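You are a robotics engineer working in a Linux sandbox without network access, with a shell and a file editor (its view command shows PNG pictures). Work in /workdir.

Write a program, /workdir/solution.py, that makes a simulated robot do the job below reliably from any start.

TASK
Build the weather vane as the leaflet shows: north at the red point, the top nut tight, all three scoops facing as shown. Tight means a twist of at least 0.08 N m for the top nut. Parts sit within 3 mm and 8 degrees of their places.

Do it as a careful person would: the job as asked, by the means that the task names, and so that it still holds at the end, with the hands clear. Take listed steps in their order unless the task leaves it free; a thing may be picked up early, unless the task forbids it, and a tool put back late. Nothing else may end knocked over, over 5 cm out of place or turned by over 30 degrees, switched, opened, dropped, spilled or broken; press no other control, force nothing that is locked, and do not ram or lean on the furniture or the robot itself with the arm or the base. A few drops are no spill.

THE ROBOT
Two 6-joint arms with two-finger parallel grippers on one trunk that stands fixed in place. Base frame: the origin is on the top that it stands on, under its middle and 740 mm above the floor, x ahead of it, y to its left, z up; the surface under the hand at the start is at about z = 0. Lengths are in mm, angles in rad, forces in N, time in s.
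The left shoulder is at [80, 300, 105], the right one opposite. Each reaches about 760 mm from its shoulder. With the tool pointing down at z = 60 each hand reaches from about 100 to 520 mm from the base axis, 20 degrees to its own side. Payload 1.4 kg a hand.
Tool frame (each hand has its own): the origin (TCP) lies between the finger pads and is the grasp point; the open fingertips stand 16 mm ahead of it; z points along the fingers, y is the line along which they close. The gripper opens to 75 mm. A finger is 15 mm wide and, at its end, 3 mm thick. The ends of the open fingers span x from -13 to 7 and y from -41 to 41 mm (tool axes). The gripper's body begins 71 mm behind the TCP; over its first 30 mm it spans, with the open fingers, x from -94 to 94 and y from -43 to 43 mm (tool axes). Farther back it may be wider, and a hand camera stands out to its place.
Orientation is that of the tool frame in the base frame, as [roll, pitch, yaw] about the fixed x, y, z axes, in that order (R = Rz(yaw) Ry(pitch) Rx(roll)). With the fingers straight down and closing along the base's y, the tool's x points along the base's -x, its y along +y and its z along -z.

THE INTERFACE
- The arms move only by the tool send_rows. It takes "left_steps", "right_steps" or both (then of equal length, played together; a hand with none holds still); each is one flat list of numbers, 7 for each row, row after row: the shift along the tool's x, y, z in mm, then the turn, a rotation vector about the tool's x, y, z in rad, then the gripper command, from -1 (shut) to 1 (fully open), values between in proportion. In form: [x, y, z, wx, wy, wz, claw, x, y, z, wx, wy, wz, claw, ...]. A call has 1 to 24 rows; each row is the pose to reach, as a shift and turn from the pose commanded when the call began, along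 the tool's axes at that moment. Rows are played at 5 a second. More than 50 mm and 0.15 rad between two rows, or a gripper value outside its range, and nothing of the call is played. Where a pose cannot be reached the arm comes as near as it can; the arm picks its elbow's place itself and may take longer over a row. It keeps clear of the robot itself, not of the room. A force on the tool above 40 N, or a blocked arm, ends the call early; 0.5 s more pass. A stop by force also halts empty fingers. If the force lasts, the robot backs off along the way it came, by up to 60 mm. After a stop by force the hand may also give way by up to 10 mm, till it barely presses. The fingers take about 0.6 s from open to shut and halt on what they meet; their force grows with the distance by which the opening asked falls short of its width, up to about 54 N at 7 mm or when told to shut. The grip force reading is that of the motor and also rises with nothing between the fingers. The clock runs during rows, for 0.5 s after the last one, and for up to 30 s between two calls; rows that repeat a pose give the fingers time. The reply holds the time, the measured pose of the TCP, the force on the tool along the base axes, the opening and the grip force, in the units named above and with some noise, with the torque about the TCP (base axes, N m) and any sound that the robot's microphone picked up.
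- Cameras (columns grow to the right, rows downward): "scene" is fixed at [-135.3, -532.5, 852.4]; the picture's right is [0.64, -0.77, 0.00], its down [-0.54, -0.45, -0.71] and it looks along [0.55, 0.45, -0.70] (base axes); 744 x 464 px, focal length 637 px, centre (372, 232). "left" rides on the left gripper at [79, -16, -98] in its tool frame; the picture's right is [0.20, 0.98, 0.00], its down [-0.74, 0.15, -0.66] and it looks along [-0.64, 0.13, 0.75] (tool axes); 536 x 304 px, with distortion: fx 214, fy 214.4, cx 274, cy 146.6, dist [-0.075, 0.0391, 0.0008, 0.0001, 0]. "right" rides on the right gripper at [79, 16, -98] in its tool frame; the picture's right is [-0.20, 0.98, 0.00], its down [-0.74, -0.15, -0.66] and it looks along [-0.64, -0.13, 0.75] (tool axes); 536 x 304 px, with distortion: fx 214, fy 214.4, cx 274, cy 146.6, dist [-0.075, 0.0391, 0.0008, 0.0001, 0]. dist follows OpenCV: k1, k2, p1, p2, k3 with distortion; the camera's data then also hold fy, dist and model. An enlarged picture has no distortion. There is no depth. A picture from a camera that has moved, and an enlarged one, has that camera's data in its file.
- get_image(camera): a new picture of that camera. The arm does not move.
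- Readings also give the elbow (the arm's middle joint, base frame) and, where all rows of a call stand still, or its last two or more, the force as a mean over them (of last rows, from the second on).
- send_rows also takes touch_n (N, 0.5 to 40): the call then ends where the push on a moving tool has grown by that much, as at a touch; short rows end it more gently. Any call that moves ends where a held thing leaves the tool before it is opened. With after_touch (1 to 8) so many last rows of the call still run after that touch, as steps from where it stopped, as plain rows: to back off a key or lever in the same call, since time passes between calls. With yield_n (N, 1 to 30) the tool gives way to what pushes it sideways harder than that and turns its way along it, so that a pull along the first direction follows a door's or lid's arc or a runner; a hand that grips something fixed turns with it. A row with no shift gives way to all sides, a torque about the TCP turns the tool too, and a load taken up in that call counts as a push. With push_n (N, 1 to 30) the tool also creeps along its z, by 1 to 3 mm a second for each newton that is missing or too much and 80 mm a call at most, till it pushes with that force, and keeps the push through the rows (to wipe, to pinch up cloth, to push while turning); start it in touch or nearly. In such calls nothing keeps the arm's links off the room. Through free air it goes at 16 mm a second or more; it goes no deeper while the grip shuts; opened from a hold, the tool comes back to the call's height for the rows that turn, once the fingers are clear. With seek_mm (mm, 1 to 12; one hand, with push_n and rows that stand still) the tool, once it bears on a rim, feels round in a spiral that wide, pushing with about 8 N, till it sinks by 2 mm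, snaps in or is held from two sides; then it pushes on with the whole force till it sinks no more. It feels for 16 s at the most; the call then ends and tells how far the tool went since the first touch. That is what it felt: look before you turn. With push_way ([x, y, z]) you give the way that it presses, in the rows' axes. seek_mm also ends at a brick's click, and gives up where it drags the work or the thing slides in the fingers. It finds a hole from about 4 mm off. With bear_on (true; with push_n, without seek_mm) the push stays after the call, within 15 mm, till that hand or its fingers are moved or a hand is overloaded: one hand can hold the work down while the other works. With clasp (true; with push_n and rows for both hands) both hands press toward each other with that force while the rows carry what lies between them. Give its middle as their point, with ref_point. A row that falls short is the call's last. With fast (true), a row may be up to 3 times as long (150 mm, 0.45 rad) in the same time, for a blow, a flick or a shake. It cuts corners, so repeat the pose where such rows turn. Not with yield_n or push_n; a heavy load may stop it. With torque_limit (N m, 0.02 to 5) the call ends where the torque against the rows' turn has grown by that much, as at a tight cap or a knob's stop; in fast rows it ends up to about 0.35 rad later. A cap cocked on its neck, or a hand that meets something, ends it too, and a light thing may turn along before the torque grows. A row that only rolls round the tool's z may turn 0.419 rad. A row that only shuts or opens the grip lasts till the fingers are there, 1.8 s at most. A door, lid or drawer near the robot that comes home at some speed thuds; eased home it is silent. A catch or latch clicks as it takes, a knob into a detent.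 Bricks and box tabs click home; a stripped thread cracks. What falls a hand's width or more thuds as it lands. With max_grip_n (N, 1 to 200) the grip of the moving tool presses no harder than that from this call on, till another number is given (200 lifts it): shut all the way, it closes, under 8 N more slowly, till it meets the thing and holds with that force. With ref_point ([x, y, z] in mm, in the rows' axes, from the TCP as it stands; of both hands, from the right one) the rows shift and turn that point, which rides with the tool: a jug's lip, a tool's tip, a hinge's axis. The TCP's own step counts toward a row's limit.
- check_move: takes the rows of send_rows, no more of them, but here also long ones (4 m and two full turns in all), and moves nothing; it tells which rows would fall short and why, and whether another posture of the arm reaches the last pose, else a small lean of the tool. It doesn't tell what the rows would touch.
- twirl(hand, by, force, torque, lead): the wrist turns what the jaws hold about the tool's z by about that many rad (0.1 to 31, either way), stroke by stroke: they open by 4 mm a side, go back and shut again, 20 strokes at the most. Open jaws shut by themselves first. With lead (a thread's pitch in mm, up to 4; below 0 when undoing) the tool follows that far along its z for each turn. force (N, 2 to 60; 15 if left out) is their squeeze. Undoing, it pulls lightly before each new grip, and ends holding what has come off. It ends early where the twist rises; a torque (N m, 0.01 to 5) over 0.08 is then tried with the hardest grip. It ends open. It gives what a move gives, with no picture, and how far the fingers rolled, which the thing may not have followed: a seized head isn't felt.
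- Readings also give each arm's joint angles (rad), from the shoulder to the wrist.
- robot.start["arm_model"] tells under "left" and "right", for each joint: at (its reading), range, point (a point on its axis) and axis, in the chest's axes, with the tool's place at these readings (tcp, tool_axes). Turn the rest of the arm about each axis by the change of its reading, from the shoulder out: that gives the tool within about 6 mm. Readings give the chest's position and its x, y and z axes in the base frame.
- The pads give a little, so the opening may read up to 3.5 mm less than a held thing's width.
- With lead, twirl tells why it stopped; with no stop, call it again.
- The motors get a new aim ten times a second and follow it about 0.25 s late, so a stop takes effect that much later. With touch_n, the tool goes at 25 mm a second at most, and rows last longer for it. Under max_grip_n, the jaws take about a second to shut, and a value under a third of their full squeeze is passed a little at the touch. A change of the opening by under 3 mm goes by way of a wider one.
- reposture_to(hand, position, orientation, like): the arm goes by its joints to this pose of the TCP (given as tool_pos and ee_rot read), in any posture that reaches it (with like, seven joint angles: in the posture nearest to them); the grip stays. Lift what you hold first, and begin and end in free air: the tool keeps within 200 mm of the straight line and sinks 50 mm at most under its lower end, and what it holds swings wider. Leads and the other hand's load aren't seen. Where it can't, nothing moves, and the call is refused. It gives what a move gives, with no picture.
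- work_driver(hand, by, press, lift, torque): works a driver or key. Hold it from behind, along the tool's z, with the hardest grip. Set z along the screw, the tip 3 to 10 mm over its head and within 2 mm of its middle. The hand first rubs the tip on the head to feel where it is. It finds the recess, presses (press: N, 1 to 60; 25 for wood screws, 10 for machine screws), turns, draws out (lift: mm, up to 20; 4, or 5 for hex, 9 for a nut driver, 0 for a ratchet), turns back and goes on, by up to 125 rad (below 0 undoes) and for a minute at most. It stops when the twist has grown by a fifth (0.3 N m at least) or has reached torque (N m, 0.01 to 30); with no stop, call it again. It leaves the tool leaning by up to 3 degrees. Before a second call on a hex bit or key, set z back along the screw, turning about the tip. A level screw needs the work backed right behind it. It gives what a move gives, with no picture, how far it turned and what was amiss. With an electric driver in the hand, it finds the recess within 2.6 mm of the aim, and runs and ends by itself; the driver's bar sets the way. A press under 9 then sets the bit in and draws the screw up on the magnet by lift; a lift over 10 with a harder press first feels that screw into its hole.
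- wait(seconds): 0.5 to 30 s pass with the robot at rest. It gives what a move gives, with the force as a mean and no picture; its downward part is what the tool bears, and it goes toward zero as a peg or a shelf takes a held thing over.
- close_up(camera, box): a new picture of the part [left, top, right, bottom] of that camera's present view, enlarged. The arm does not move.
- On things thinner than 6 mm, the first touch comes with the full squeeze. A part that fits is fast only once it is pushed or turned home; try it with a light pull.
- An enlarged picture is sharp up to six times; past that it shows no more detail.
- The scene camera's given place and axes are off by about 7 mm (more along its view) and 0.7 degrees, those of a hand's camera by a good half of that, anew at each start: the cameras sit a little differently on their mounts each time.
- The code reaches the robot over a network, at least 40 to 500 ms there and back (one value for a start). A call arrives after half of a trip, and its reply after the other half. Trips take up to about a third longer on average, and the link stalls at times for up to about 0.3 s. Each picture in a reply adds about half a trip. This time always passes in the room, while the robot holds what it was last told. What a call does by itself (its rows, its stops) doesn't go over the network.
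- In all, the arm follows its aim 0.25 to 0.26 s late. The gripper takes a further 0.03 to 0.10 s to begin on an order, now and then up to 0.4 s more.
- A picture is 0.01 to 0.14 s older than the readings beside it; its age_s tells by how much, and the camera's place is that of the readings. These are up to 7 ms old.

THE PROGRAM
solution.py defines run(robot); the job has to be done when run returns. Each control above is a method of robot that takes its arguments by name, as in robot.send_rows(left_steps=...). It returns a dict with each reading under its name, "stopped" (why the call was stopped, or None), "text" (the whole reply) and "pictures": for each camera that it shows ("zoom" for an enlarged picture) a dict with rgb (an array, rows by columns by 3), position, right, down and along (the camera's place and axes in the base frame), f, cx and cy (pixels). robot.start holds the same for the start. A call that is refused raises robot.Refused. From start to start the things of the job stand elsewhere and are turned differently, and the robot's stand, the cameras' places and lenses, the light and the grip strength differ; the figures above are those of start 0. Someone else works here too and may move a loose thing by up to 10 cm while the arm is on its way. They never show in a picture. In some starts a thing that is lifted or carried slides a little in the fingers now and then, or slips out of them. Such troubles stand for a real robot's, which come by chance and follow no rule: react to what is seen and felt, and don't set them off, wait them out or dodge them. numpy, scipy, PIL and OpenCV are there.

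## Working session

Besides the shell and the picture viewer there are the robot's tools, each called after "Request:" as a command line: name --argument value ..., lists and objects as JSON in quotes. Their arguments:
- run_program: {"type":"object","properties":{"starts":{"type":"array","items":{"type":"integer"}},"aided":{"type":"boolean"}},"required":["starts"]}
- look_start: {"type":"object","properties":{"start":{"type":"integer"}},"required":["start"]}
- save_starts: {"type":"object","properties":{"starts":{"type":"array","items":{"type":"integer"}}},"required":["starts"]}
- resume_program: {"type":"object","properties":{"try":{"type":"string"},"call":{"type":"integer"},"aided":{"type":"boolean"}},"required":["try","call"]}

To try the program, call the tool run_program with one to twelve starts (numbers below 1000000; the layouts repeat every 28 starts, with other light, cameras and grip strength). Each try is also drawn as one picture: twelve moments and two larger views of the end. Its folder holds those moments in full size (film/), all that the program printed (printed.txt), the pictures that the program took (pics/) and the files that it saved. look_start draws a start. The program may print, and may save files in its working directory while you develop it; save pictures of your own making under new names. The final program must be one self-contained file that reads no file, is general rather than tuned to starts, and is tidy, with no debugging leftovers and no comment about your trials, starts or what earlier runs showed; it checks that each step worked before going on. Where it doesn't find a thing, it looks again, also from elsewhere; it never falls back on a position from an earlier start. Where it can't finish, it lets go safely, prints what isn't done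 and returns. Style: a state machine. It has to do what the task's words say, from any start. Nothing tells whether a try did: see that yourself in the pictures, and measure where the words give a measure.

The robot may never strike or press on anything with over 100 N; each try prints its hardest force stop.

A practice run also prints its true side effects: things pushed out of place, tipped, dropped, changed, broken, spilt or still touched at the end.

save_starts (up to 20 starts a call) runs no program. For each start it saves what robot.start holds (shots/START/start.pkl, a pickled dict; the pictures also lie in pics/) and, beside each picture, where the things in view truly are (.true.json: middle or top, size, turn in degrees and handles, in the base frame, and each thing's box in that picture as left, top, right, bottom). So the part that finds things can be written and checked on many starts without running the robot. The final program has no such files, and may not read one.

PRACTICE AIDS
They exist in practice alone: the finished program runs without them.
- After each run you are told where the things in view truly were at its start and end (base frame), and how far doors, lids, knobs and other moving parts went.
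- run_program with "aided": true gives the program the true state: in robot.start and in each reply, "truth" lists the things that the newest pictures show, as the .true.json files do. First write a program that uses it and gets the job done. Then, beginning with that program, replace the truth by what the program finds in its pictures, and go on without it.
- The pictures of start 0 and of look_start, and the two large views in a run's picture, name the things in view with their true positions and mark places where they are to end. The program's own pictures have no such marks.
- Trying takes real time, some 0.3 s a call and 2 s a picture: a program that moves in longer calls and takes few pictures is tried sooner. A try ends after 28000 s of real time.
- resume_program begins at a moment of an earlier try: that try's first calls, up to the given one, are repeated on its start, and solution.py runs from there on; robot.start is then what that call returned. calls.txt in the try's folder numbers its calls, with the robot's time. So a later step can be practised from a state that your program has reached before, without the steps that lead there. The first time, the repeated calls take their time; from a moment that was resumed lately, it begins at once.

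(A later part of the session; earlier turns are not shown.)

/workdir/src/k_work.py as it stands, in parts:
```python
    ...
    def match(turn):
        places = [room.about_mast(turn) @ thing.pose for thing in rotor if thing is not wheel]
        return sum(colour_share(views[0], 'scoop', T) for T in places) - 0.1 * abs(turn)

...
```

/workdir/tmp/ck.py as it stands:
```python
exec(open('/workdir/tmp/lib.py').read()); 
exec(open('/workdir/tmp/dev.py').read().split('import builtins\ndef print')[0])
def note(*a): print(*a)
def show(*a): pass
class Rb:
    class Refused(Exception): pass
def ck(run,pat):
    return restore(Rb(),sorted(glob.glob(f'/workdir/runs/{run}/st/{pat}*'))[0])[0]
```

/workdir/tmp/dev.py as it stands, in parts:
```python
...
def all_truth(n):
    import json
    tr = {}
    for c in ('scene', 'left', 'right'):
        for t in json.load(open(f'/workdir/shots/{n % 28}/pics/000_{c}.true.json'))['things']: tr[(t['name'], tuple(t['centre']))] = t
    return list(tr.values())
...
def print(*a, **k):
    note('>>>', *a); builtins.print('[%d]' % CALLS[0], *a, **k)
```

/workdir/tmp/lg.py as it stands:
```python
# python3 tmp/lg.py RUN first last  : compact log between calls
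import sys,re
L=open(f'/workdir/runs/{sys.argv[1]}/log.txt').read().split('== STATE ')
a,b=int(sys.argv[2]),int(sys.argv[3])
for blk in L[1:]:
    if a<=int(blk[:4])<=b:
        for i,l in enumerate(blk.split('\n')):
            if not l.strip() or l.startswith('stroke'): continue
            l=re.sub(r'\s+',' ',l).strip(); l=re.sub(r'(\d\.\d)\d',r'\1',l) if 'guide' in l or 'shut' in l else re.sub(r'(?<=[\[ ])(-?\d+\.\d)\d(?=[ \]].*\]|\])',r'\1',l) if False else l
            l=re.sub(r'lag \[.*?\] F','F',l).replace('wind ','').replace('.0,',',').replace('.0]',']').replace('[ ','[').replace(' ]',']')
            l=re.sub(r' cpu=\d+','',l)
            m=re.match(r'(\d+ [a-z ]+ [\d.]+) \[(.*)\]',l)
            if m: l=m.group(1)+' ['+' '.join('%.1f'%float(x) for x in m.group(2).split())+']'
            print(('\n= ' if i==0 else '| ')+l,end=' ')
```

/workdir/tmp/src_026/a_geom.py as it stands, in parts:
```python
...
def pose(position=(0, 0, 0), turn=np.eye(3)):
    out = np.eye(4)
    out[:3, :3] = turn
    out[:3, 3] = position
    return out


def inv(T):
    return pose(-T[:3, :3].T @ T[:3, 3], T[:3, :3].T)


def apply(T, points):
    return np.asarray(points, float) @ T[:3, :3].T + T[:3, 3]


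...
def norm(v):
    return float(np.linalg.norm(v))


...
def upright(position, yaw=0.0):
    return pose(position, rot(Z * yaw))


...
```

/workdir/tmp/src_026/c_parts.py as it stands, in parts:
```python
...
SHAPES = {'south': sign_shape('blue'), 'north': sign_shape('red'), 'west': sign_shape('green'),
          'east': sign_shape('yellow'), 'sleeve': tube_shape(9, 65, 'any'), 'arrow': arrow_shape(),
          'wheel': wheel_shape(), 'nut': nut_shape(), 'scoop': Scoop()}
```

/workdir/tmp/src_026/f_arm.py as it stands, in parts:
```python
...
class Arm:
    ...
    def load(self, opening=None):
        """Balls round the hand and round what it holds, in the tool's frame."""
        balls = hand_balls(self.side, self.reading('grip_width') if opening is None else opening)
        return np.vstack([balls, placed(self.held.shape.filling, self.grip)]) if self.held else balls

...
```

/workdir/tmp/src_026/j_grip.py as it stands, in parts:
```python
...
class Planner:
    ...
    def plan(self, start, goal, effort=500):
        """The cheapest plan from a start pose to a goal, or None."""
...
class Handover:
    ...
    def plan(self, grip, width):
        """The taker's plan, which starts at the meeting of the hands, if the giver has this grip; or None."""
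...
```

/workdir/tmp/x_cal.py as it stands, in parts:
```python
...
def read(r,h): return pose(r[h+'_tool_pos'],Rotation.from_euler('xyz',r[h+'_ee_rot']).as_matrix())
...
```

View /workdir/tmp/a.png

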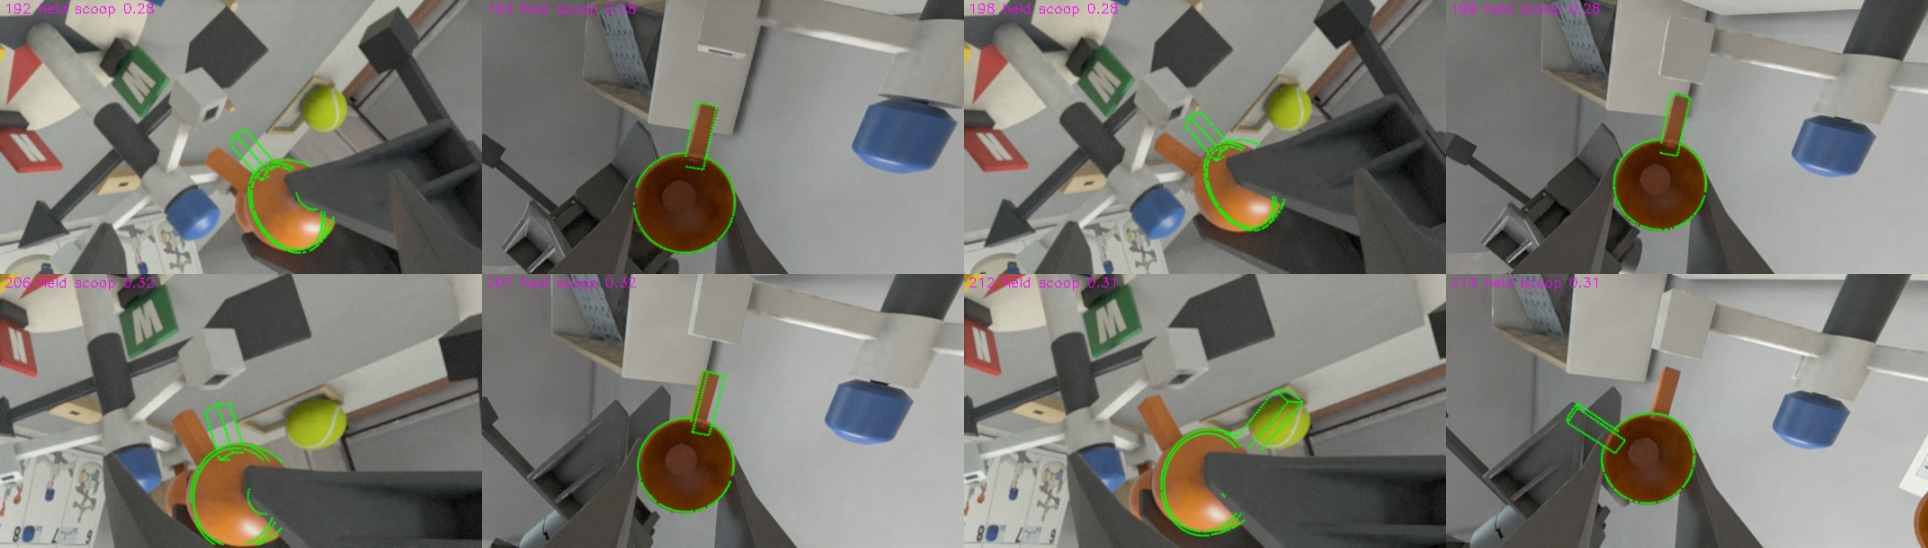

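```bash
cd /workdir && python3 tmp/mo.py 026_start164 4 0.9 188 189 190 191 194 195 196 197; python3 tmp/lg.py 026_start164 500 548 | cut -c1-420; cat src/d_fit.py | sed -n 1,260p
```

```text
= 0501_carry_scoop t=1000 | truth 502 scoop [239, 280, 38] 151.0 76 | 168 held scoop 0.46 [-1.3 -0.6 -0.0 4.2 8.7 0.5] 
= 0502_put_down_scoop t=1000 | [504 t1008] guide [0 -1] h=-3.6 F [2.7 0.1 0.2] w 37.4 26.6 [-3.8 -0.0 0.6 -0.2 1.0 0.2] | [505 t1010] guide [0. -0.] h=-3.1 F [0.2 0.3 0.3] w 37.4 26.3 [-3.3 -0.0 0.6 -0.2 0.9 0.2] | >>> Setback: the scoop had to be laid down again. 
= 0507_recover_scoop t=1013 
= 0507_choose_scoop t=1013 | truth 510 scoop [238, 282, 19] 90.0 75 | 169 wheel 0.48 [-1.1 0.5 0.1 -1.0 -0.4 0.1] 
= 0510_locate_scoop t=1017 | 170 lead scoop 0.48 [14.1 3.4 -4.7 0.2 83.7 3.0] 
= 0513_prepare_scoop t=1021 | plan scoop left cost 11.4 lean 75 turn 0.0 plan 
= 0513_take_scoop t=1021 | 171 look scoop 0.67 [-7.8 0.3 3.9 1.5 3.2 0.7] | 172 look scoop 0.61 [-0.6 0.6 0.2 0.5 0.1 0.6] | [526 t1043] shut F [1.1 0.0 5.5] w 38.2 30.4 
= 0527_carry_scoop t=1045 | truth 528 scoop [237, 282, 37] 89.0 75 | 173 held scoop 0.48 [1.8 2.0 4.3 3.0 -1.9 1.5] 
= 0529_fit_scoop t=1052 | truth 531 scoop [281, -54, 200] 46.0 11 | 174 wheel 0.47 [-0.6 -0.2 0.3 -1.7 -0.3 0.1] | 175 wheel 0.47 [-0.6 -0.2 0.3 -1.7 -0.3 0.1] | 176 anchor 0.52 [-0.5 0.2 0.4 -1.7 -0.1 0.0] | 177 anchor 0.48 [0.4 -1.6 0.1 -1.9 -0.6 0.2] | 178 held scoop 0.24 [-2.7 1.1 -3.4 0.8 -2.2 1.9] | 179 held scoop 0.24 [-2.7 1.1 -3.4 0.8 -2.2 1.9] | truth 534 scoop [282, -57, 194] 44.0 10 | 180 wheel 0.49 [-0.3
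= 0540_recover_scoop t=1078 | truth 544 three-armed wheel [332, -8, 148] -31.0 1 | truth 544 scoop [285, -56, 183] 42.0 10 | truth 544 scoop [324, 66, 170] 88.0 1 | base shift 0.52 [-0.55 0.89 0. 0. 0. -0.23] | 186 wheel 0.62 [0.5 -1.3 -0.0 -0.9 0.3 -22.1] 
= 0546_carry_scoop t=1090 | 187 held scoop 0.40 [-1.1 2.8 1.6 -1.1 0.8 -0.1] 
= 0548_fit_scoop t=1095 | truth 550 scoop [266, -42, 203] 20.0 12 | 188 wheel 0.52 [-0.2 0.1 0.2 -1.4 0.1 0.3] | 189 wheel 0.52 [-0.2 0.1 0.2 -1.4 0.1 0.3] | 190 anchor 0.53 [-0.3 0.2 0.3 -1.1 0.2 0.1] | 191 anchor 0.56 [0.5 -1.1 0.0 -2.0 -0.4 0.0] | 192 held scoop 0.28 [0.6 -2.4 -0.8 1.0 1.1 -4.4] | 193 held scoop 0.28 [0.6 -2.4 -0.8 1.0 1.1 -4.4] | truth 553 scoop [268, -40, 192] 25.0 13 | 194 wheel 0.52 [-0.6 -0.2

# ---------------------------------------------------------------- pictures and fitting

def behind_balls(balls, eye, points):
    """Which points cannot be seen from eye for the balls (x, y, z, radius)."""
    rays, centres = points - eye, balls[:, :3] - eye
    length = np.linalg.norm(rays, axis=1)
    rays = rays / length[:, None]
    middle = unit(rays.mean(0))
    distance = np.linalg.norm(centres, axis=1)
    cone = np.arccos(min(1, (rays @ middle).min())) + np.arcsin(np.minimum(balls[:, 3] / distance, 1))
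    near = (centres @ middle > distance * np.cos(np.minimum(cone, np.pi))) & (distance > balls[:, 3])
    along = rays @ centres[near].T
    inside = distance[near] ** 2 - along ** 2 < balls[near, 3] ** 2
    return np.any(inside & (along > 0) & (along < length[:, None]), 1)


# Below this slope a hand's camera shows the hand itself.
PALM = 0.42
# What an edge counts for where it cannot be seen.
UNSEEN = 0.15


class View:
    """A picture without distortion, the pose of its camera, and what may block the sight."""

    def __init__(self, picture, cast=(0, 0)):
        rgb = np.ascontiguousarray(picture['rgb'], np.uint8)
        self.f, self.centre = float(picture['f']), np.array([picture['cx'], picture['cy']], float) - 0.5
        if 'dist' in picture:
            given = np.array([[self.f, 0, self.centre[0]], [0, picture['fy'], self.centre[1]], [0, 0, 1]])
            ideal = np.array([[self.f, 0, self.centre[0]], [0, self.f, self.centre[1]], [0, 0, 1]])
            rgb = cv2.undistort(rgb, given, np.asarray(picture['dist'], float), None, ideal)
        self.rgb = rgb
        self.size = np.array(rgb.shape[1::-1])
        self.log = np.log(cv2.GaussianBlur(rgb.astype(np.float32), (0, 0), 0.7) + 14)
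        axes = np.c_[picture['right'], picture['down'], picture['along']]
        self.pose = pose(picture['position'], Rotation.from_matrix(axes).as_matrix())
        self.cast, self.blockers, self.balls = cast, [], np.zeros((0, 4))
        self.known, self.layers = np.zeros(rgb.shape[:2], bool), {}

    @property
    def eye(self):
        return self.pose[:3, 3]

    def chroma(self):
        """The colour of each pixel against grey, as log(red / green) and log(blue / green)."""
        chroma = self.log[..., ::2] - self.log[..., 1:2] - np.float32(self.cast)
        plain = np.abs(chroma).max(2) < 0.14
        return chroma - (np.median(chroma[plain], 0) if plain.mean() > 0.1 else 0)

    def project(self, points):
        local = apply(inv(self.pose), points)
        return local[..., :2] / np.maximum(local[..., 2:], 1e-3) * self.f + self.centre

    def rays(self, pixels):
        flat = (np.asarray(pixels, float) - self.centre) / self.f
        return unit(np.concatenate([flat, np.ones_like(flat[..., :1])], -1)) @ self.pose[:3, :3].T

    def on_level(self, pixels, z):
        rays = self.rays(pixels)
        return self.eye + rays * (z - self.eye[2]) / np.minimum(rays[..., 2:], -1e-3)

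    def sees(self, points, border=3):
        pixels = self.project(points)
        seen = np.all((pixels > border) & (pixels < self.size - 1 - border), 1)
        seen &= pixels[:, 1] < self.centre[1] + PALM * self.f
        seen &= (points - self.eye) @ self.pose[:3, 2] > 20
        for shape, T, margin in self.blockers:
            if seen.any():
                back = inv(T)
                seen[seen] = ~shape.hides(apply(back, self.eye), apply(back, points[seen]), margin)
        if seen.any():
            seen[seen] = ~behind_balls(self.balls, self.eye, points[seen])
        return seen

    def sample(self, image, pixels):
        pixels = pixels.astype(np.float32)
        return cv2.remap(image, pixels[..., 0], pixels[..., 1], cv2.INTER_LINEAR, borderMode=cv2.BORDER_REPLICATE)

    def edges(self, shrink, tone, sector):
        """How clearly the shrunk picture shows an edge of this tone that faces this way, from 0 to 1."""
        if shrink not in self.layers:
            def shrunk(image):
                return cv2.resize(image, None, fx=shrink, fy=shrink, interpolation=cv2.INTER_AREA)

            small = cv2.GaussianBlur(shrunk(self.log), (0, 0), 0.8)
            slopes = [cv2.Sobel(small, cv2.CV_32F, *d, scale=0.25) for d in ((1, 0), (0, 1))]
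            self.layers[shrink] = (*slopes, shrunk(self.known.astype(np.float32)) > 0.3)
        if (shrink, tone, sector) not in self.layers:
            (gx, gy, known), angle = self.layers[shrink], sector * np.pi / 8
            fall, across = -(gx * np.cos(angle) + gy * np.sin(angle)), gy * np.cos(angle) - gx * np.sin(angle)
            size = np.maximum(fall @ CONTRASTS[tone], 0) if tone else np.sqrt(np.mean(fall ** 2, 2))
            size = size ** 2 / (size ** 2 + 0.05 ** 2 + 2 * np.mean(across ** 2, 2))
            self.layers[shrink, tone, sector] = np.where(known, UNSEEN, size).astype(np.float32)
        return self.layers[shrink, tone, sector]


class Trace:
    """The visible edges of a shape in one view, with the picture's edges across each of them."""

    def __init__(self, shape, T, view, reach, most=260, whole=False):
        eye = apply(inv(T), view.eye)
        index, toned = shape.outline(eye)
        keep = view.sees(apply(T, shape.points[index])) | whole
        index, toned, self.share = index[keep], toned[keep], keep.sum() / max(len(keep), 1)
        lifted = shape.points[index] + 0.05 * shape.outward[index]
        keep = ~shape.hides(eye, lifted + 0.3 * unit(eye - lifted), -0.02)
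        index, toned = index[keep], toned[keep]
        points = apply(T, shape.points[index])
        pixels = view.project(points)
        along = view.project(points + shape.along[index] @ T[:3, :3].T) - pixels
        total = np.cumsum(np.linalg.norm(along, axis=1))
        self.view, self.count = view, 0
        if len(index) < 4 or total[-1] < 12:
            return
        marks = np.linspace(0, total[-1], int(min(most, total[-1] / 2.5)) + 1)[:-1] + 1
        pick = np.unique(np.searchsorted(total, marks))
        index, toned, points, pixels, along = index[pick], toned[pick], points[pick], pixels[pick], unit(along[pick])
        beside = shape.points[index] + 0.5 * shape.outward[index]
        toned &= (shape.sharp[index] == 2) | ~shape.hides(eye, beside + 200 * unit(beside - eye))
        normal = along[:, ::-1] * [1, -1]
        out = view.project(points + 0.2 * shape.outward[index] @ T[:3, :3].T) - pixels
        normal *= np.where(np.sum(normal * out, 1) < 0, -1, 1)[:, None]
        self.count, self.index, self.local = len(index), index, shape.points[index]
        self.pixels, self.normal = pixels, normal
        self.weight = np.where(toned, 1.0, 0.5)
        self.scale = view.f / np.median((points - view.eye) @ view.pose[:3, 2])
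        self.tones = np.where(toned, shape.tone[index], 0)
        self.swelling = (toned & (shape.sharp[index] != 2)) * self.scale
        if reach:
            self.search(along, self.tones, int(np.clip(reach * self.scale, 4, 70)))

    def search(self, along, tones, reach):
        steps = np.arange(-reach - 2, reach + 3)
        line = self.pixels[:, None] + steps[:, None] * self.normal[:, None]
        profile = sum(self.view.sample(self.view.log, line + k * along[:, None]) for k in (-1.5, 0, 1.5)) / 3
        fall = profile[:, :-2] - profile[:, 2:]
        plain = np.sqrt(np.mean(fall ** 2, 2))
        signed = np.einsum('nkc,nc->nk', fall, CONTRASTS[tones])
        edge = np.where(tones[:, None] > 0, np.maximum(signed, 0), plain)
        left, middle, right = edge[:, :-2], edge[:, 1:-1], edge[:, 2:]
        peak = np.where((middle > left) & (middle >= right), middle, 0)
        best = np.argsort(-peak, 1)[:, :5]
        left, middle, right, peak = (np.take_along_axis(a, best, 1) for a in (left, middle, right, peak))
        self.offsets = best - reach + np.clip(0.5 * (left - right) / np.minimum(left - 2 * middle + right, -1e-6), -1, 1)
        floor = 0.03 + 1.5 * np.median(plain)
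        self.strength = peak ** 2 / (peak ** 2 + floor ** 2) * (peak / (peak[:, :1] + 1e-6)) ** 0.3

    def residuals(self, T, swell, blur):
        """Misfit of each sample in pixels, its weight, and its change with a nudge of T and with swell."""
        view = self.view
        points = apply(T, self.local)
        local = apply(inv(view.pose), points)
        flat = local[:, :2] / local[:, 2:]
        moved = np.sum((flat * view.f + view.centre - self.pixels) * self.normal, 1) + swell * self.swelling
        gaps = self.offsets - moved[:, None]
        likely = self.strength * np.exp(-0.5 * (gaps / blur) ** 2)
        best = likely.argmax(1)[:, None]
        pull = np.c_[self.normal, -np.sum(self.normal * flat, 1)] * (view.f / local[:, 2:]) @ view.pose[:3, :3].T
        return (np.take_along_axis(gaps, best, 1)[:, 0], likely.max(1) * self.weight,
                np.c_[pull, np.cross(points - T[:3, 3], pull), self.swelling])


class Fit:
    """A fitted pose and how well it is known.

    score tells how far the pictures bear out its edges, least the same for the edges that run in
    the worst direction, and share how much of it is in sight.
    """

    def __init__(self, T, score=0.0, info=np.zeros((6, 6)), share=0.0, least=0.0):
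        self.pose, self.score, self.info, self.share, self.least = T, score, info, share, least


def fit(shape, start, views, prior, reaches=(6, 3, 1.5), most=260, anchor=None):
    """Moves a shape from start until its edges lie on those in the views.

    prior is the information that holds it to anchor (start, if none is given); reaches are the
    distances in mm over which edges are sought, round by round. Sheen and blur make an outline
    look a little wider or narrower than it is, so this swell is fitted too.
    """
    T, anchor, swell = start, start if anchor is None else anchor, 0.0
    held = np.pad(prior, (0, 1)) + np.diag([0] * 6 + [0.22 ** -2])
    for reach in reaches:
        traces = [t for t in (Trace(shape, T, view, reach, most) for view in views) if t.count]
        if not traces:
            return Fit(start)
        for share in (0.6, 0.45, 0.3, 0.2):
            info, pull = np.zeros((7, 7)), np.zeros(7)
            for trace in traces:
                blur = max(share * reach * trace.scale, 1.0)
                gap, weight, change = trace.residuals(T, swell, blur)
                weight = weight / (blur ** 2 * max(1, trace.count / 40))
                info += (change.T * weight) @ change
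                pull += change.T @ (weight * gap)
            step = np.linalg.solve(info + held, pull - held @ np.r_[difference(T, anchor), swell])
            T, swell = nudged(T, step[:6]), np.clip(swell + step[6], -0.6, 0.6)
    support = np.concatenate([t.residuals(T, swell, max(1.0, 0.3 * t.scale))[1] for t in traces])
    weight = np.concatenate([t.weight for t in traces])
    facing = (np.vstack([t.normal for t in traces]) @ ring(1, 0, 16)[:8, :2].T) ** 4
    info = info[:6, :6] - np.outer(info[6, :6], info[6, :6]) / (info + held)[6, 6]
    return Fit(T, support.sum() / weight.sum(), info, max(t.share for t in traces),
               np.min(support @ facing / (weight @ facing + 0.5)))


def best_fit(shape, starts, views, prior, anchor=None, tries=24, good=0.7, reaches=(4, 2.5, 1.5, 1), bonus=None):
    """The best fit from the starts, shaken until it is good, as edges are easily mistaken for their neighbours.

    bonus tells what else than its edges speaks for a pose.
    """
    anchor, random = starts[0] if anchor is None else anchor, np.random.default_rng(1)

    @functools.cache
    def merit(found):
        step = difference(found.pose, anchor)
        return found.score - 0.002 * step @ prior @ step + (bonus(found.pose) if bonus else 0)

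    best = max((fit(shape, start, views, prior, reaches, anchor=anchor) for start in starts), key=merit)
    for _ in range(tries):
        if best.score > good:
            break
        spread = np.linalg.cholesky(np.linalg.inv(prior + best.info * random.choice([3e-4, 2e-3])))
        start = nudged(best.pose, 1.3 * spread @ random.normal(size=6))
        best = max(best, fit(shape, start, views, prior, reaches, anchor=anchor), key=merit)
    return best


def slide(shape, starts, view, reach, keep=3, grain=1.2, level=False, allowed=None):
    """Slides each starting pose across the view, or level with the table, up to reach mm; returns the best few.

    allowed tells of places whether the shape's middle may be there.
    """
    depth = (np.mean([apply(T, shape.middle) for T in starts], 0) - view.eye) @ view.pose[:3, 2]
    if depth < 30:
        return []
    shrink = min(1.0, 1.25 ** round(np.log(depth / view.f / grain) / np.log(1.25)))
    lens = np.diag([view.f * shrink, view.f * shrink, 1])
    lens[:2, 2] = (view.centre + 0.5) * shrink - 0.5
    lens = lens @ view.pose[:3, :3].T
    steps, span, found = grain * (np.eye(3) if level else view.pose[:3, :3])[:, :2], int(np.ceil(reach / grain)), []
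    offsets = np.moveaxis(np.mgrid[-span:span + 1, -span:span + 1][::-1], 0, -1) @ steps.T
    mask = allowed(apply(starts[0], shape.middle) + offsets.reshape(-1, 3)).reshape(offsets.shape[:2]) if allowed else 1
    for T in starts:
        trace = Trace(shape, T, view, None, 130, level)
        if trace.count < 8:
            continue
        warps = np.tile(np.c_[lens @ steps, Z], (trace.count, 1, 1))
        warps[:, :, 2] = (apply(T, trace.local) - steps @ [span, span] - view.eye) @ lens.T
        sectors = np.round(np.arctan2(trace.normal[:, 1], trace.normal[:, 0]) * 8 / np.pi).astype(int)
        total = np.zeros((2 * span + 1,) * 2, np.float32)
        for warp, sector, tone, weight in zip(warps, sectors, trace.tones, trace.weight):
            edges = cv2.warpPerspective(view.edges(shrink, tone, sector % (16 if tone else 8)), warp, total.shape,
                                        flags=cv2.WARP_INVERSE_MAP | cv2.INTER_NEAREST, borderValue=UNSEEN)
            cv2.scaleAdd(edges, weight, total, total)
        total *= mask
        best = np.unravel_index(total.argmax(), total.shape)
        found.append(Fit(shifted(T, offsets[best]), float(total[best]) / (trace.weight.sum() + 6)))
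    return sorted(found, key=lambda f: -f.score)[:keep]
```

View /workdir/tmp/a.png

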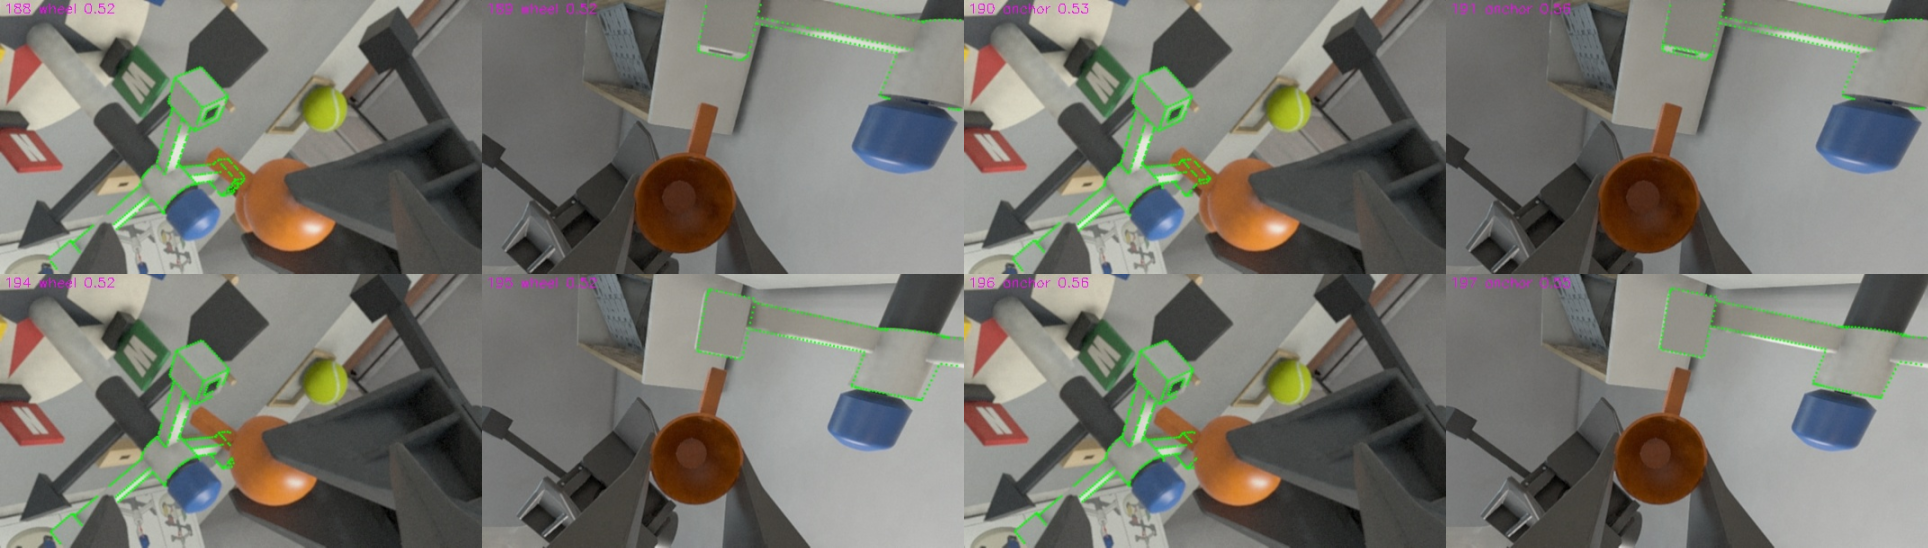

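```bash
cd /workdir && cat tmp/t_sf.py; ls -t tmp/*.py | head -20; cat tmp/dev.py; sed -n 1,75p src/i_find.py
```

```text
exec(open('/workdir/tmp/ck.py').read())
D=pickle.load(open('tmp/signs.pkl','rb')); kinds=sys.argv[1].split(',')
class R: screen=staticmethod(lambda v,b=():v)
class A: empty=False
for CW in map(float,sys.argv[2:]):
    E=[]; t=time.time(); out=[]
    for d in D:
        if d['kind'] in kinds and d['truth'] is not None:
            vs=[dbg(d['run'],i) for i in d['ids']]; a=A(); a.grip=d['grip']; a.tool=vs[0][2]@inv(a.grip); a.held=Thing(d['kind'],SHAPES[d['kind']])
            ok=fit_held(R,a,[v[0] for v in vs]); T=a.held.pose
            e=(apply(T,SHAPES[d['kind']].middle)-d['truth'])@d['seat'][:3,:3]; E.append(e)
            if np.abs(e).max()>1.5: out.append('%s/%d %s'%(d['run'][-3:],d['ids'][0],e.round(1)))
    print(CW,len(E),np.sqrt(np.mean(np.square(E),0)),'%.0fs'%(time.time()-t),*out,flush=True)
tmp/t1.py
tmp/t_sf.py
tmp/e2.py
tmp/t_sd.py
tmp/t_sg.py
tmp/e1.py
tmp/t_wh.py
tmp/t6.py
tmp/mk.py
tmp/dr.py
tmp/t5.py
tmp/t4.py
tmp/refu.py
tmp/t3.py
tmp/t2.py
tmp/sc.py
tmp/q.py
tmp/lg.py
tmp/dev.py
tmp/res_cfg.py

# ---- development helpers
import pickle, time, os, builtins, traceback
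def note(*a):
    with open('log.txt', 'a') as f: builtins.print(*a, file=f)
np.set_printoptions(precision=2, suppress=True, linewidth=170)
_shown = [0]
def show(name, view, items, found=None, before=None):
    im = (255 * (view.rgb / 255.) ** 0.7).astype(np.uint8).copy()
    for sh, T in items:
        t = Trace(sh, T, view, None, 400)
        if t.count:
            for p in t.pixels: cv2.circle(im, tuple(np.round(p * 16).astype(int)), 10, (0, 255, 0), -1, cv2.LINE_AA, 4)
    _shown[0] += 1
    text = '%03d %s' % (_shown[0], name) + (' %.2f' % found.score if found else '')
    cv2.putText(im, text, (4, 14), 0, 0.5, (255, 0, 255), 1)
    os.makedirs('dbg', exist_ok=True)
    cv2.imwrite('dbg/%03d.jpg' % _shown[0], im[:, :, ::-1])
    keep = dict(vars(view)); keep.pop("chroma", None); keep.pop("log"); keep.pop('layers'); keep.pop('known'); keep['blockers'] = [(_kind(s), T, m) for s, T, m in view.blockers]
    pickle.dump((name, keep, [(_kind(s), T) for s, T in items], before), open('dbg/%03d.pkl' % _shown[0], 'wb'))
    note(text, difference(found.pose, before) * [1, 1, 1, 57.3, 57.3, 57.3] if before is not None else '')
def _kind(s):
    return next((k for k, v in {**SHAPES, 'base': BASE, 'racks': RACKS}.items() if v is s), None)
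LOG = []
def report(arm, what, ref=None):
    LOG.append((what, arm.side, arm.aim, arm.read_pose(), {k: v for k, v in arm.link.readings.items() if k.startswith(arm.name)}, arm.grip)); pickle.dump(LOG, open('log.pkl', 'wb'))
    r = arm.link.readings; d = difference(arm.read_pose(), arm.aim) * [1, 1, 1, 57.3, 57.3, 57.3]
    extra = [l for l in r['text'].split('\n') if not l.startswith(('left', 'right', 'clock', 'chest', 'truth'))]
    note('  [%d t%.0f] %s lag' % (CALLS[0], r['clock'], what), d, 'F', np.array(r.get(arm.name + '_mean force', arm.reading('contact_force'))), 'w', arm.reading('grip_width'), arm.reading('gripper_force'),
          '' if ref is None else difference(arm.tool @ arm.grip, ref) * [1, 1, 1, 57.3, 57.3, 57.3], r['stopped'] or '', ' '.join(extra)[:300])
SEEN = []; CALLS = [0]; SPENT = {}
class Counting:
    def __init__(self, robot): self._r = robot; self.start = robot.start; self.Refused = robot.Refused
    def __getattr__(self, name):
        def call(**k):
            t = time.time(); out = getattr(self._r, name)(**k); CALLS[0] += 1
            if out.get('stopped') or 'sound' in out.get('text', '').lower(): note('  !! call', CALLS[0], name, out.get('stopped'), [l for l in out['text'].split('\n') if 'sound' in l.lower() or 'stop' in l.lower()])
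            for th in [t for t in out.get('truth') or [] if 'tilt' in t and 'centre' in t]:
                key = (th['name'], tuple(th['centre']), th['tilt'])
                if name != 'send_rows' and not any(k[0] == key[0] and norm(np.subtract(k[1], key[1])) < 2.5 and abs(k[2] - key[2]) < 3 for k in SEEN):
                    SEEN.append(key); note('     truth', CALLS[0], th['name'], th['centre'], th['yaw'], th['tilt'])
            s = SPENT.setdefault(name, [0, 0]); s[0] += 1; s[1] += round(time.time() - t, 2)
            return out
        return call
def save(room, name, **more):
    state = dict(calls=CALLS[0], base=room.base.pose, things=[(t.kind, t.pose) for t in room.things], more=more,
                 arms=[dict(aim=a.aim, opening=a.opening, mount=a.mount, lens=a.lens, errors=a.errors, sightings=a.sightings, fingers=a.fingers, grip=a.grip, held=room.things.index(a.held) if a.held else None) for a in room.arms])
    pickle.dump(state, open(name + '.pkl', 'wb')); note('SAVED', name, 'after call', CALLS[0], 'cpu %.0f' % time.process_time(), SPENT)
def load(robot, path):
    state = pickle.load(open(path, 'rb')); link = Link(robot); arms = []
    things = [Thing(k, SHAPES[k], T) for k, T in state['things']]
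    for name, d in zip(('left', 'right'), state['arms']):
        a = Arm.__new__(Arm); vars(a).update(d, link=link, name=name, side=1 if name == 'left' else -1, cast=np.zeros(2))
        a.held = None if d['held'] is None else things[d['held']]; arms.append(a)
    room = Room(arms); room.set_base(state['base']); room.things = things; CALLS[0] = state['calls']
    return room, state['more']
def from_truth(room, truth):
    b = [t for t in truth if 'base' in t['name']][0]['centre']; W = room.base.pose @ inv(upright((b[0], b[1], 11)))
    for t in truth:
        kind = [k for k in SHAPES if k in t['name']]
        if kind and kind[0] != 'scoop':
            sh = SHAPES[kind[0]]; yaw = t['yaw'] * DEG + (np.pi / 2 if kind[0] in SIGNS else 0)
            T = upright(t['centre'], yaw) @ pose((0, 0, -t['size'][2] / 2))
            room.things.append(Thing(kind[0], sh, W @ T))
def all_truth(n):
    import json
    tr = {}
    for c in ('scene', 'left', 'right'):
        for t in json.load(open(f'/workdir/shots/{n % 28}/pics/000_{c}.true.json'))['things']: tr[(t['name'], tuple(t['centre']))] = t
    return list(tr.values())
def start_number():
    return int(os.path.basename(os.getcwd()).split('start')[1].split('_')[0])
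import io
def _names():
    g = globals(); d = {('class', k): v for k, v in g.items() if isinstance(v, type) and k in ('Builder', 'Room', 'Arm', 'Link', 'Thing', 'Plan', 'Goal', 'Block', 'Shape', 'Fit', 'Cloud')}
    d.update({('shape', k): v for k, v in SHAPES.items()}); d.update({('obj', k): g[k] for k in ('BASE', 'RACKS', 'TRUNK', 'FEET', 'TRAY')}); return d
def checkpoint(b, state):
    ids = {id(v): k for k, v in _names().items()}; ids[id(b.robot)] = 'robot'
    class P(pickle.Pickler):
        def persistent_id(self, o): return ids.get(id(o))
    ids[id(b.troubles)] = 'robot'
    link = b.room.arms[0].link; link.readings = {k: v for k, v in link.readings.items() if k not in ('pictures', 'truth')}
    os.makedirs('st', exist_ok=True); name = '%04d_%s_%s' % (CALLS[0], state.__name__, b.thing.kind if b.thing else '')
    with open('st/' + name + '.pkl', 'wb') as f: P(f).dump((b, state.__name__, CALLS[0]))
    note('== STATE', name, 't=%.0f cpu=%.0f' % (link.readings['clock'], time.process_time()))
def restore(robot, path):
    names = _names(); names['robot'] = robot
    class U(pickle.Unpickler):
        def persistent_load(self, k): return names[k]
    b, state, CALLS[0] = U(open(path, 'rb')).load()
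    b.troubles = Setback, robot.Refused, ValueError
    for k, v in dict(failed=None, handovers=0, relays=collections.Counter()).items(): vars(b).setdefault(k, v)
    for t in b.room.things: vars(t).setdefault('tries', [])
    if not hasattr(b.room, 'clutter') and b.room.base: b.room.set_base(b.room.base.pose)
    for a in b.room.arms:
        if not hasattr(a, 'cast'): a.cast = CAST.get(a.name, np.zeros(2))
    return b, getattr(b, state)
CAST = {}

import builtins
def print(*a, **k):
    note('>>>', *a); builtins.print('[%d]' % CALLS[0], *a, **k)


# ---------------------------------------------------------------- finding the loose parts

# The colours of the parts against grey, as log(red / green) and log(blue / green).
HUES = {'scoop': (0.62, -0.6), 'nut': (-0.34, 0.48), 'north': (0.75, -0.06), 'south': (-0.26, 0.41),
        'east': (0.2, -0.98), 'west': (-0.43, -0.31)}
NEAREST, FARTHEST, WIDEST = 110.0, 630.0, 600.0


# The ways in which a part may stand or lie: pitch, roll, period and step of its yaw in degrees, and how odd it is.
RESTS = {'scoop': [(-75, 0, 360, 15, 0), (-54, 0, 360, 15, 0), (-105, 0, 360, 15, 0), (0, 0, 360, 15, 0),
                   (90, 0, 360, 15, 0.03), (-40, -70, 360, 20, 0.03), (-40, 70, 360, 20, 0.03)],
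         'sleeve': [(0, 0, 1, 1, 0), (90, 0, 180, 7.5, 0)],
         'nut': [(0, 0, 1, 1, 0), (180, 0, 1, 1, 0.04), (90, 0, 360, 20, 0.04)],
         'arrow': [(0, 0, 360, 5, 0), (180, 0, 360, 5, 0.04), (0, 90, 360, 5, 0.04), (0, -90, 360, 5, 0.04)],
         'wheel': [(0, 0, 120, 5, 0), (180, 0, 120, 5, 0.15)],
         **dict.fromkeys(SIGNS, [(0, 0, 180, 12, 0), (90, 0, 360, 10, 0.02), (55, 0, 360, 15, 0.06),
                                 (0, 90, 360, 12, 0.08), (0, 180, 180, 12, 0.1)])}
# The ways in which a part is laid down, likewise.
STEADY = {'scoop': [(-75, 0, 360, 30, 0)], 'sleeve': [(0, 0, 360, 45, 0), (180, 0, 360, 45, 0), (90, 0, 360, 30, 1.5)],
          'nut': [(0, 0, 360, 30, 0), (180, 0, 360, 45, 1.5), (90, 0, 360, 45, 2.5)],
          'arrow': [(0, 0, 360, 20, 0), (180, 0, 360, 30, 1.5)], 'wheel': [(0, 0, 360, 20, 0)],
          **dict.fromkeys(SIGNS, [(90, 0, 360, 30, 0), (-90, 0, 360, 30, 0)])}


@functools.cache
def turns_of(rest):
    pitch, roll, period, step, _ = rest
    return [rot(Z * yaw * DEG) @ rot(Y * pitch * DEG) @ rot(X * roll * DEG) for yaw in np.arange(0, period, step)]


def laid(shape, turn, place):
    """The pose of a shape, so turned, that has its middle above a place and its lowest point level with it."""
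    corners = np.vstack(shape.corners) @ turn.T
    return pose(place - np.r_[(turn @ shape.middle)[:2], corners[:, 2].min()], turn)


def hue_match(view, kind):
    """Which pixels have a part's colour; an overexposed one may be farther off."""
    if kind not in view.layers:
        hue = np.array(HUES[kind])
        along, across = (view.chroma @ way / (hue @ hue) for way in (hue, hue[::-1] * [-1, 1]))
        leeway = np.where(view.rgb.max(2) > 247, 0.52, 0.33)
        view.layers[kind] = (along > 0.45) & (np.abs(across) < leeway * along)
    return view.layers[kind]


def silhouette(view, shape, T):
    mask = np.zeros(view.known.shape, np.uint8)
    for corners in shape.corners:
        pixels = np.clip(view.project(apply(T, corners)), -5000, 5000).round().astype(np.int32)
        cv2.fillConvexPoly(mask, cv2.convexHull(pixels), 1)
    return mask > 0


def colour_share(view, kind, T):
    """How much of what is in sight of a part, at this pose, has its colour."""
    points = apply(T, SHAPES[kind].core)
    pixels = view.project(points[view.sees(points)]).round().astype(int)
    if not len(pixels):
        return 0.0
    if kind in HUES:
        return float(hue_match(view, kind)[pixels[:, 1], pixels[:, 0]].mean())
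    grey = np.abs(view.chroma[pixels[:, 1], pixels[:, 0]]).max(1) < 0.2
    lightness = view.log[pixels[:, 1], pixels[:, 0]].mean(1) - np.quantile(view.log, 0.7)
    return float(np.mean(grey & (lightness < -0.2 if kind == 'arrow' else lightness > -0.7)))


def overflow(view, kind, T):
    """How much of the part's colour lies just outside its outline at this pose."""
    if kind not in HUES:
        return 0.0
    outside = cv2.distanceTransform((~silhouette(view, SHAPES[kind], T)).astype(np.uint8), cv2.DIST_L2, 3)
    outside *= (T[:3, 3] - view.eye) @ view.pose[:3, 2] / view.f
```

```bash
cd /workdir && cat tmp/t_sd.py tmp/lib.py; sed -n 75,110p src/i_find.py; grep -n "def screen" -A22 src/g_room.py; ls runs/026_start164; cat runs/026_start164/pics/461_zoom.json | head -c 600
```

```text
exec(open('/workdir/tmp/ck.py').read())
import os
D=[]
for run in sorted(os.path.basename(d) for p in ('025','026') for d in glob.glob(f'/workdir/runs/{p}_start*') if os.path.isdir(d)):
    L=open(f'/workdir/runs/{run}/log.txt').read(); n=int(run.split('start')[1])
    tb=[t for t in all_truth(n) if 'base' in t['name']][0]['centre']
    for blk in L.split('== STATE ')[1:]:
        m=re.match(r'(\d+)_fit_(south|north|east|west)',blk)
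        if not m: continue
        kind=m.group(2); b=ck(run,blk.split()[0]); arm=b.holder; W=b.room.base.pose@inv(upright((tb[0],tb[1],11)))
        truth=None; ids=[]; sets=[]
        for l in blk.split('\n'):
            t=re.match(r'\s+truth \d+ %s sign \[(.*)\] (\S+) (\S+)'%kind,l)
            if t: truth=apply(W,np.array(t.group(1).split(','),float))
            t=re.match(r'(\d+) held',l)
            if t: ids.append(int(t.group(1)))
            elif ids: sets.append((ids,cur)); ids=[]
            if ' anchor ' in l: cur=truth
            if t: truth=None
        for k,(ids,truth) in enumerate(sets):
            D.append(dict(run=run,kind=kind,ids=ids,truth=truth,grip=arm.grip,ok='Setback' not in blk,last=k==len(sets)-1,seat=b.plan.seat))
pickle.dump(D,open('tmp/signs.pkl','wb')); print(len(D),sum(d['truth'] is not None for d in D))
for kind in SIGNS:
    E=[]
    for d in D:
        if d['kind']==kind and d['truth'] is not None:
            _,_,items,_=pickle.load(open(f"runs/{d['run']}/dbg/{d['ids'][0]:03d}.pkl",'rb')); T=items[0][1]
            e=(apply(T,SHAPES[kind].middle)-d['truth'])@d['seat'][:3,:3]; E.append(e)
            if np.abs(e).max()>2: print('  ',d['run'][-3:],d['ids'],e.round(1),d['ok'],d['last'])
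    print(kind,len(E),np.sqrt(np.mean(np.square(E),0)))
import pickle,glob,sys,json,time
for _f in sorted(glob.glob('/workdir/src/*.py')): exec(compile(open(_f).read(),_f,'exec'))
np.set_printoptions(precision=2,suppress=True,linewidth=170)
def rd(r,h): return pose(r[h+'_tool_pos'],Rotation.from_euler('xyz',r[h+'_ee_rot']).as_matrix())
def draw(view,items,k=1,gamma=0.7):
    im=cv2.resize((255*(view.rgb/255.)**gamma).astype(np.uint8),None,fx=k,fy=k,interpolation=cv2.INTER_CUBIC)
    for sh,T,*c in items:
        t=Trace(sh,T,view,None,2000)
        if t.count:
            for p in t.pixels: cv2.circle(im,tuple(np.round(((p+.5)*k-.5)*16).astype(int)),10,c[0] if c else (0,255,0),-1,cv2.LINE_AA,4)
    return im
def mosaic(ims,n,f='/workdir/tmp/a.png'):
    h=max(i.shape[0] for i in ims);w=max(i.shape[1] for i in ims)
    ims=[np.pad(i,((0,h-i.shape[0]),(0,w-i.shape[1]),(0,0))) for i in ims]
    while len(ims)%n: ims.append(ims[0]*0)
    cv2.imwrite(f,np.vstack([np.hstack(ims[i:i+n]) for i in range(0,len(ims),n)])[:,:,::-1])

ALL={**SHAPES,'base':BASE,'racks':RACKS}
def dbg(run,i):
    name,d,items,before=pickle.load(open(f'/workdir/runs/{run}/dbg/{i:03d}.pkl','rb'))
    v=View.__new__(View); vars(v).update(d); v.blockers=[(ALL[k],T,m) for k,T,m in v.blockers if k]
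    v.known=np.zeros(v.rgb.shape[:2],bool); v.layers={}
    v.log=np.log(cv2.GaussianBlur(v.rgb.astype(np.float32),(0,0),0.7)+14)
    if 'cast' not in d: v.cast=CAST(run,v)
    return v,[(ALL[k],T) for k,T in items],before
def crop(v,items,k=3,w=180,h=200,g=0.7):
    im=draw(v,items,k,g); c=v.project(apply(items[0][1],items[0][0].middle)); x=int(np.clip(c[0]-w/2,0,v.size[0]-w)); y=int(np.clip(c[1]-h/2,0,v.size[1]-h))
    return im[y*k:(y+h)*k,x*k:(x+w)*k]
import re
def logs(run,pat,after=''):
    L=open(f'/workdir/runs/{run}/log.txt').read()
    if after: L=L.split(after)[1]
    return [int(m.group(1)) for m in re.finditer(r'^(\d+) '+pat,L,re.M)]
def fake_room(run,state='cal'):
    B=pickle.load(open(f'/workdir/runs/{run}/{state}.pkl','rb'))['base']; n=int(run.split('start')[1].split('_')[0]); tr=all_truth(n)
    b=[t for t in tr if 'base' in t['name']][0]['centre']; W=B@inv(upright((b[0],b[1],11)))
    class A: held=None
    room=Room([A(),A()]); room.set_base(B)
    return room,[(k,apply(W,t['centre']),t['tilt'],t['yaw']) for t in tr for k in SHAPES if k in t['name']]

_C={}
def CAST(run,v):
    if run not in _C:
        n=int(run.split('start')[1].split('_')[0]); _C[run]={}
        for i in logs(run,'survey'):
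            name,d,_,_=pickle.load(open(f'/workdir/runs/{run}/dbg/{i:03d}.pkl','rb')); l=np.log(d['rgb'][262:296,190:350]+14.); _C[run].setdefault(round(d['f'],2),[]).append(np.median(l[...,::2]-l[...,1:2],(0,1)))
    ch=v.log[...,::2]-v.log[...,1:2]; cs=[np.median(c,0) for c in _C[run].values()]
    return max(cs,key=lambda c:(np.abs(ch-c).max(2)<0.06).mean())
    outside *= (T[:3, 3] - view.eye) @ view.pose[:3, 2] / view.f
    rim = (outside > 1.5) & (outside < 5) & ~view.known
    return float(hue_match(view, kind)[rim].mean()) if rim.any() else 0.0


def mask_known(room, view, things, rest=False):
    """Marks the pixels that show these things; with rest, also those that show the arms or lie beyond the table."""
    width, height = view.size
    pixels = np.stack(np.meshgrid(np.arange(1, width, 3), np.arange(1, height, 3)), -1)
    points = view.on_level(pixels.reshape(-1, 2), BOARD_TOP)
    known = np.zeros(len(points), bool)
    if rest:
        known |= (points[:, 0] < NEAREST - 40) | (points[:, 0] > FARTHEST + 40)
        known |= np.abs(points[:, 1] - room.board.pose[1, 3]) > WIDEST + 30
        known |= behind_balls(view.balls + [0, 0, 0, 2.5], view.eye, points)
        known |= pixels[..., 1].ravel() > view.centre[1] + PALM * view.f
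    for thing in things:
        back = inv(thing.pose)
        known |= thing.shape.hides(apply(back, view.eye), apply(back, points), 3)
    known = cv2.morphologyEx(known.reshape(pixels.shape[:2]).astype(np.uint8), cv2.MORPH_CLOSE, np.ones((3, 3)))
    view.known |= cv2.dilate(cv2.resize(known, (width, height), interpolation=cv2.INTER_NEAREST), np.ones((5, 5))) > 0
    view.layers = {}


def coloured_leads(room, view, kind):
    """Places where a patch of a part's colour lies."""
    patches = cv2.morphologyEx((hue_match(view, kind) & ~view.known).astype(np.uint8), cv2.MORPH_CLOSE, np.ones((5, 5)))
    _, _, stats, middles = cv2.connectedComponentsWithStats(patches)
    places = view.on_level(middles[1:], 28)
    areas = stats[1:, cv2.CC_STAT_AREA] * ((places - view.eye) @ view.pose[:3, 2] / view.f) ** 2
    return [places[i] for i in np.argsort(-areas) if 110 < areas[i] < 6000 and room.in_the_open(view.eye, places[[i]])[0]][:4]


def plain_leads(room, view, kind, fallen):
    """Places where the outline of a part without colour suits the edges that nothing else explains."""
    allowed, shape = functools.partial(room.in_the_open, view.eye), SHAPES[kind]
264:    def screen(self, view, but=()):
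265-        """Tells a view what may block its sight."""
266-        things = [t for t in self.obstacles(but=but) if isinstance(t.shape, Shape)]
267-        view.blockers = [(t.shape, t.pose, 0.5) for t in things]
268-        view.blockers += [(a.held.shape, a.tool @ a.grip, 0.5) for a in self.arms if a.held and a.held not in but]
269-        view.balls = np.vstack([a.body(load=hand_balls(a.side, a.reading('grip_width'))) for a in self.arms])
270-        view.balls = view.balls[np.linalg.norm(view.balls[:, :3] - view.eye, axis=1) > view.balls[:, 3] + 3]
271-        return view
272-
273-    def viewpoint(self, arm, points, eyes, costs, busy=None, margin=20, taste=None, subject=()):
274-        """The posture that puts an arm's camera at the cheapest of the eyes from which the points are in sight.
275-
276-        busy are the balls of the second arm where it is going to be; taste gives the cost of postures;
277-        the things of the subject do not count as hiding the points.
278-        """
279-        count, camera = len(eyes), arm.camera()
280-        aslant = np.c_[self.random.uniform(-0.6, 0.6, count), self.random.uniform(-0.45, -0.1, count), np.ones(count)]
281-        sight = unit(points.mean(0) - eyes)
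282-        across = np.cross(Z, sight) + self.random.normal(0, 0.8, (count, 3))
283-
284-        def triad(first, second):
285-            third = unit(np.cross(first, second))
286-            return np.stack([first, np.cross(third, first), third], -1)
calls.txt
dbg
film
film.png
log.pkl
log.txt
pics
printed.txt
solution.py
st
{"position": [180.8, 70.3, 218.8], "right": [0.4815, 0.8486, 0.2191], "down": [-0.0347, -0.2312, 0.9723], "along": [0.8758, -0.4757, -0.0819], "f": 429.9, "cx": 275.3, "cy": 306.5, "age_s": 0.036}
```

```bash
cd /workdir && cat > tmp/t_sd2.py <<'E'
exec(open('/workdir/tmp/ck.py').read())
import os
D=[]
for run in sorted(os.path.basename(d) for p in sys.argv[1:] for d in glob.glob(f'/workdir/runs/{p}_start*') if os.path.isdir(d)):
    L=open(f'/workdir/runs/{run}/log.txt').read(); n=int(run.split('start')[1])
    tb=[t for t in all_truth(n) if 'base' in t['name']][0]['centre']
    for blk in L.split('== STATE ')[1:]:
        m=re.match(r'(\d+)_fit_(\w+)',blk)
        if not m: continue
        kind=m.group(2); b=ck(run,blk.split()[0]); arm=b.holder; W=b.room.base.pose@inv(upright((tb[0],tb[1],11)))
        truths=[]; ids=[]; sets=[]
        for l in blk.split('\n'):
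            t=re.match(r'\s+truth \d+ .*%s.* \[(.*)\] (\S+) (\S+)'%kind,l)
            if t: truths.append(apply(W,np.array(t.group(1).split(','),float)))
            t=re.match(r'(\d+) held',l)
            if t: ids.append(int(t.group(1)))
            elif ids: sets.append((ids,cur)); ids=[]
            if ' anchor ' in l: cur=truths
            if t: truths=[]
        for k,(ids,truths) in enumerate(sets):
            _,_,items,before=pickle.load(open(f"runs/{run}/dbg/{ids[0]:03d}.pkl",'rb')); T=items[0][1]; c=apply(T,SHAPES[kind].middle)
            truth=min(truths,key=lambda t:norm(t-c),default=None)
            if truth is not None and norm(truth-c)>25: truth=None
            D.append(dict(run=run,kind=kind,ids=ids,truth=truth,grip=arm.grip,ok='Setback' not in blk,k=k,seat=b.plan.seat,T=T,before=before))
pickle.dump(D,open('tmp/held.pkl','wb')); print(len(D),sum(d['truth'] is not None for d in D))
for kind in SHAPES:
    S=[d for d in D if d['kind']==kind and d['truth'] is not None]
    E=np.array([(apply(d['T'],SHAPES[kind].middle)-d['truth'])@d['seat'][:3,:3] for d in S]); m=np.median(E,0)
    print(kind,len(E),'two',sum(len(d['ids'])>1 for d in S),'median',m,'rms',np.sqrt(np.mean(np.square(E-m),0)),*['%s/%d %s%s'%(d['run'][-3:],d['ids'][0],(e-m).round().astype(int),'' if d['ok'] else '!') for d,e in zip(S,E) if np.abs(e-m).max()>3.5])
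E
python3 tmp/t_sd2.py 025 026
```

```text
588 526
south 64 two 64 median [ 0.04 -0.17  0.07] rms [0.37 1.09 1.71] 140/41 [ 0  2 -9]! 141/30 [ 0 -4 -6]! 159/38 [ 0 -3 -4]! 159/43 [ 1 -3 -4]!
north 53 two 53 median [ 0.07 -0.05  0.15] rms [0.53 0.46 0.34]
west 51 two 51 median [ 0.06 -0.09  0.18] rms [0.37 0.38 0.34]
east 48 two 48 median [0.14 0.   0.15] rms [0.42 0.38 0.42]
sleeve 46 two 46 median [ 0.09 -0.02 -0.12] rms [0.36 0.46 0.82]
arrow 44 two 44 median [-0.04  0.12  0.17] rms [1.05 0.66 0.55]
wheel 19 two 19 median [-0.16 -0.26 -0.23] rms [5.14 2.78 0.53] 119/109 [22 12 -1]
nut 47 two 47 median [-0.03 -0.13 -0.15] rms [0.68 0.86 0.92] 115/133 [-2  2 -4]
scoop 154 two 154 median [ 0.03 -0.15 -0.04] rms [4.33 1.16 1.04] 115/207 [-4 -1  0] 115/213 [-5 -1  0] 121/209 [ 1 -1 -4]! 124/208 [ 1 -1 -4] 164/178 [-13   0  -1]! 164/184 [-14   0  -1]! 164/192 [-14   1  -2]! 164/198 [-18  -1  -1]! 164/206 [-15   1  -1]! 164/220 [-16  -1  -1]! 164/226 [-16  -1  -1]! 164/234 [-16  -4  -3]! 164/240 [-16  -2  -2]! 164/248 [-16  -2  -1]! 164/254 [-16  -2   0]!
```

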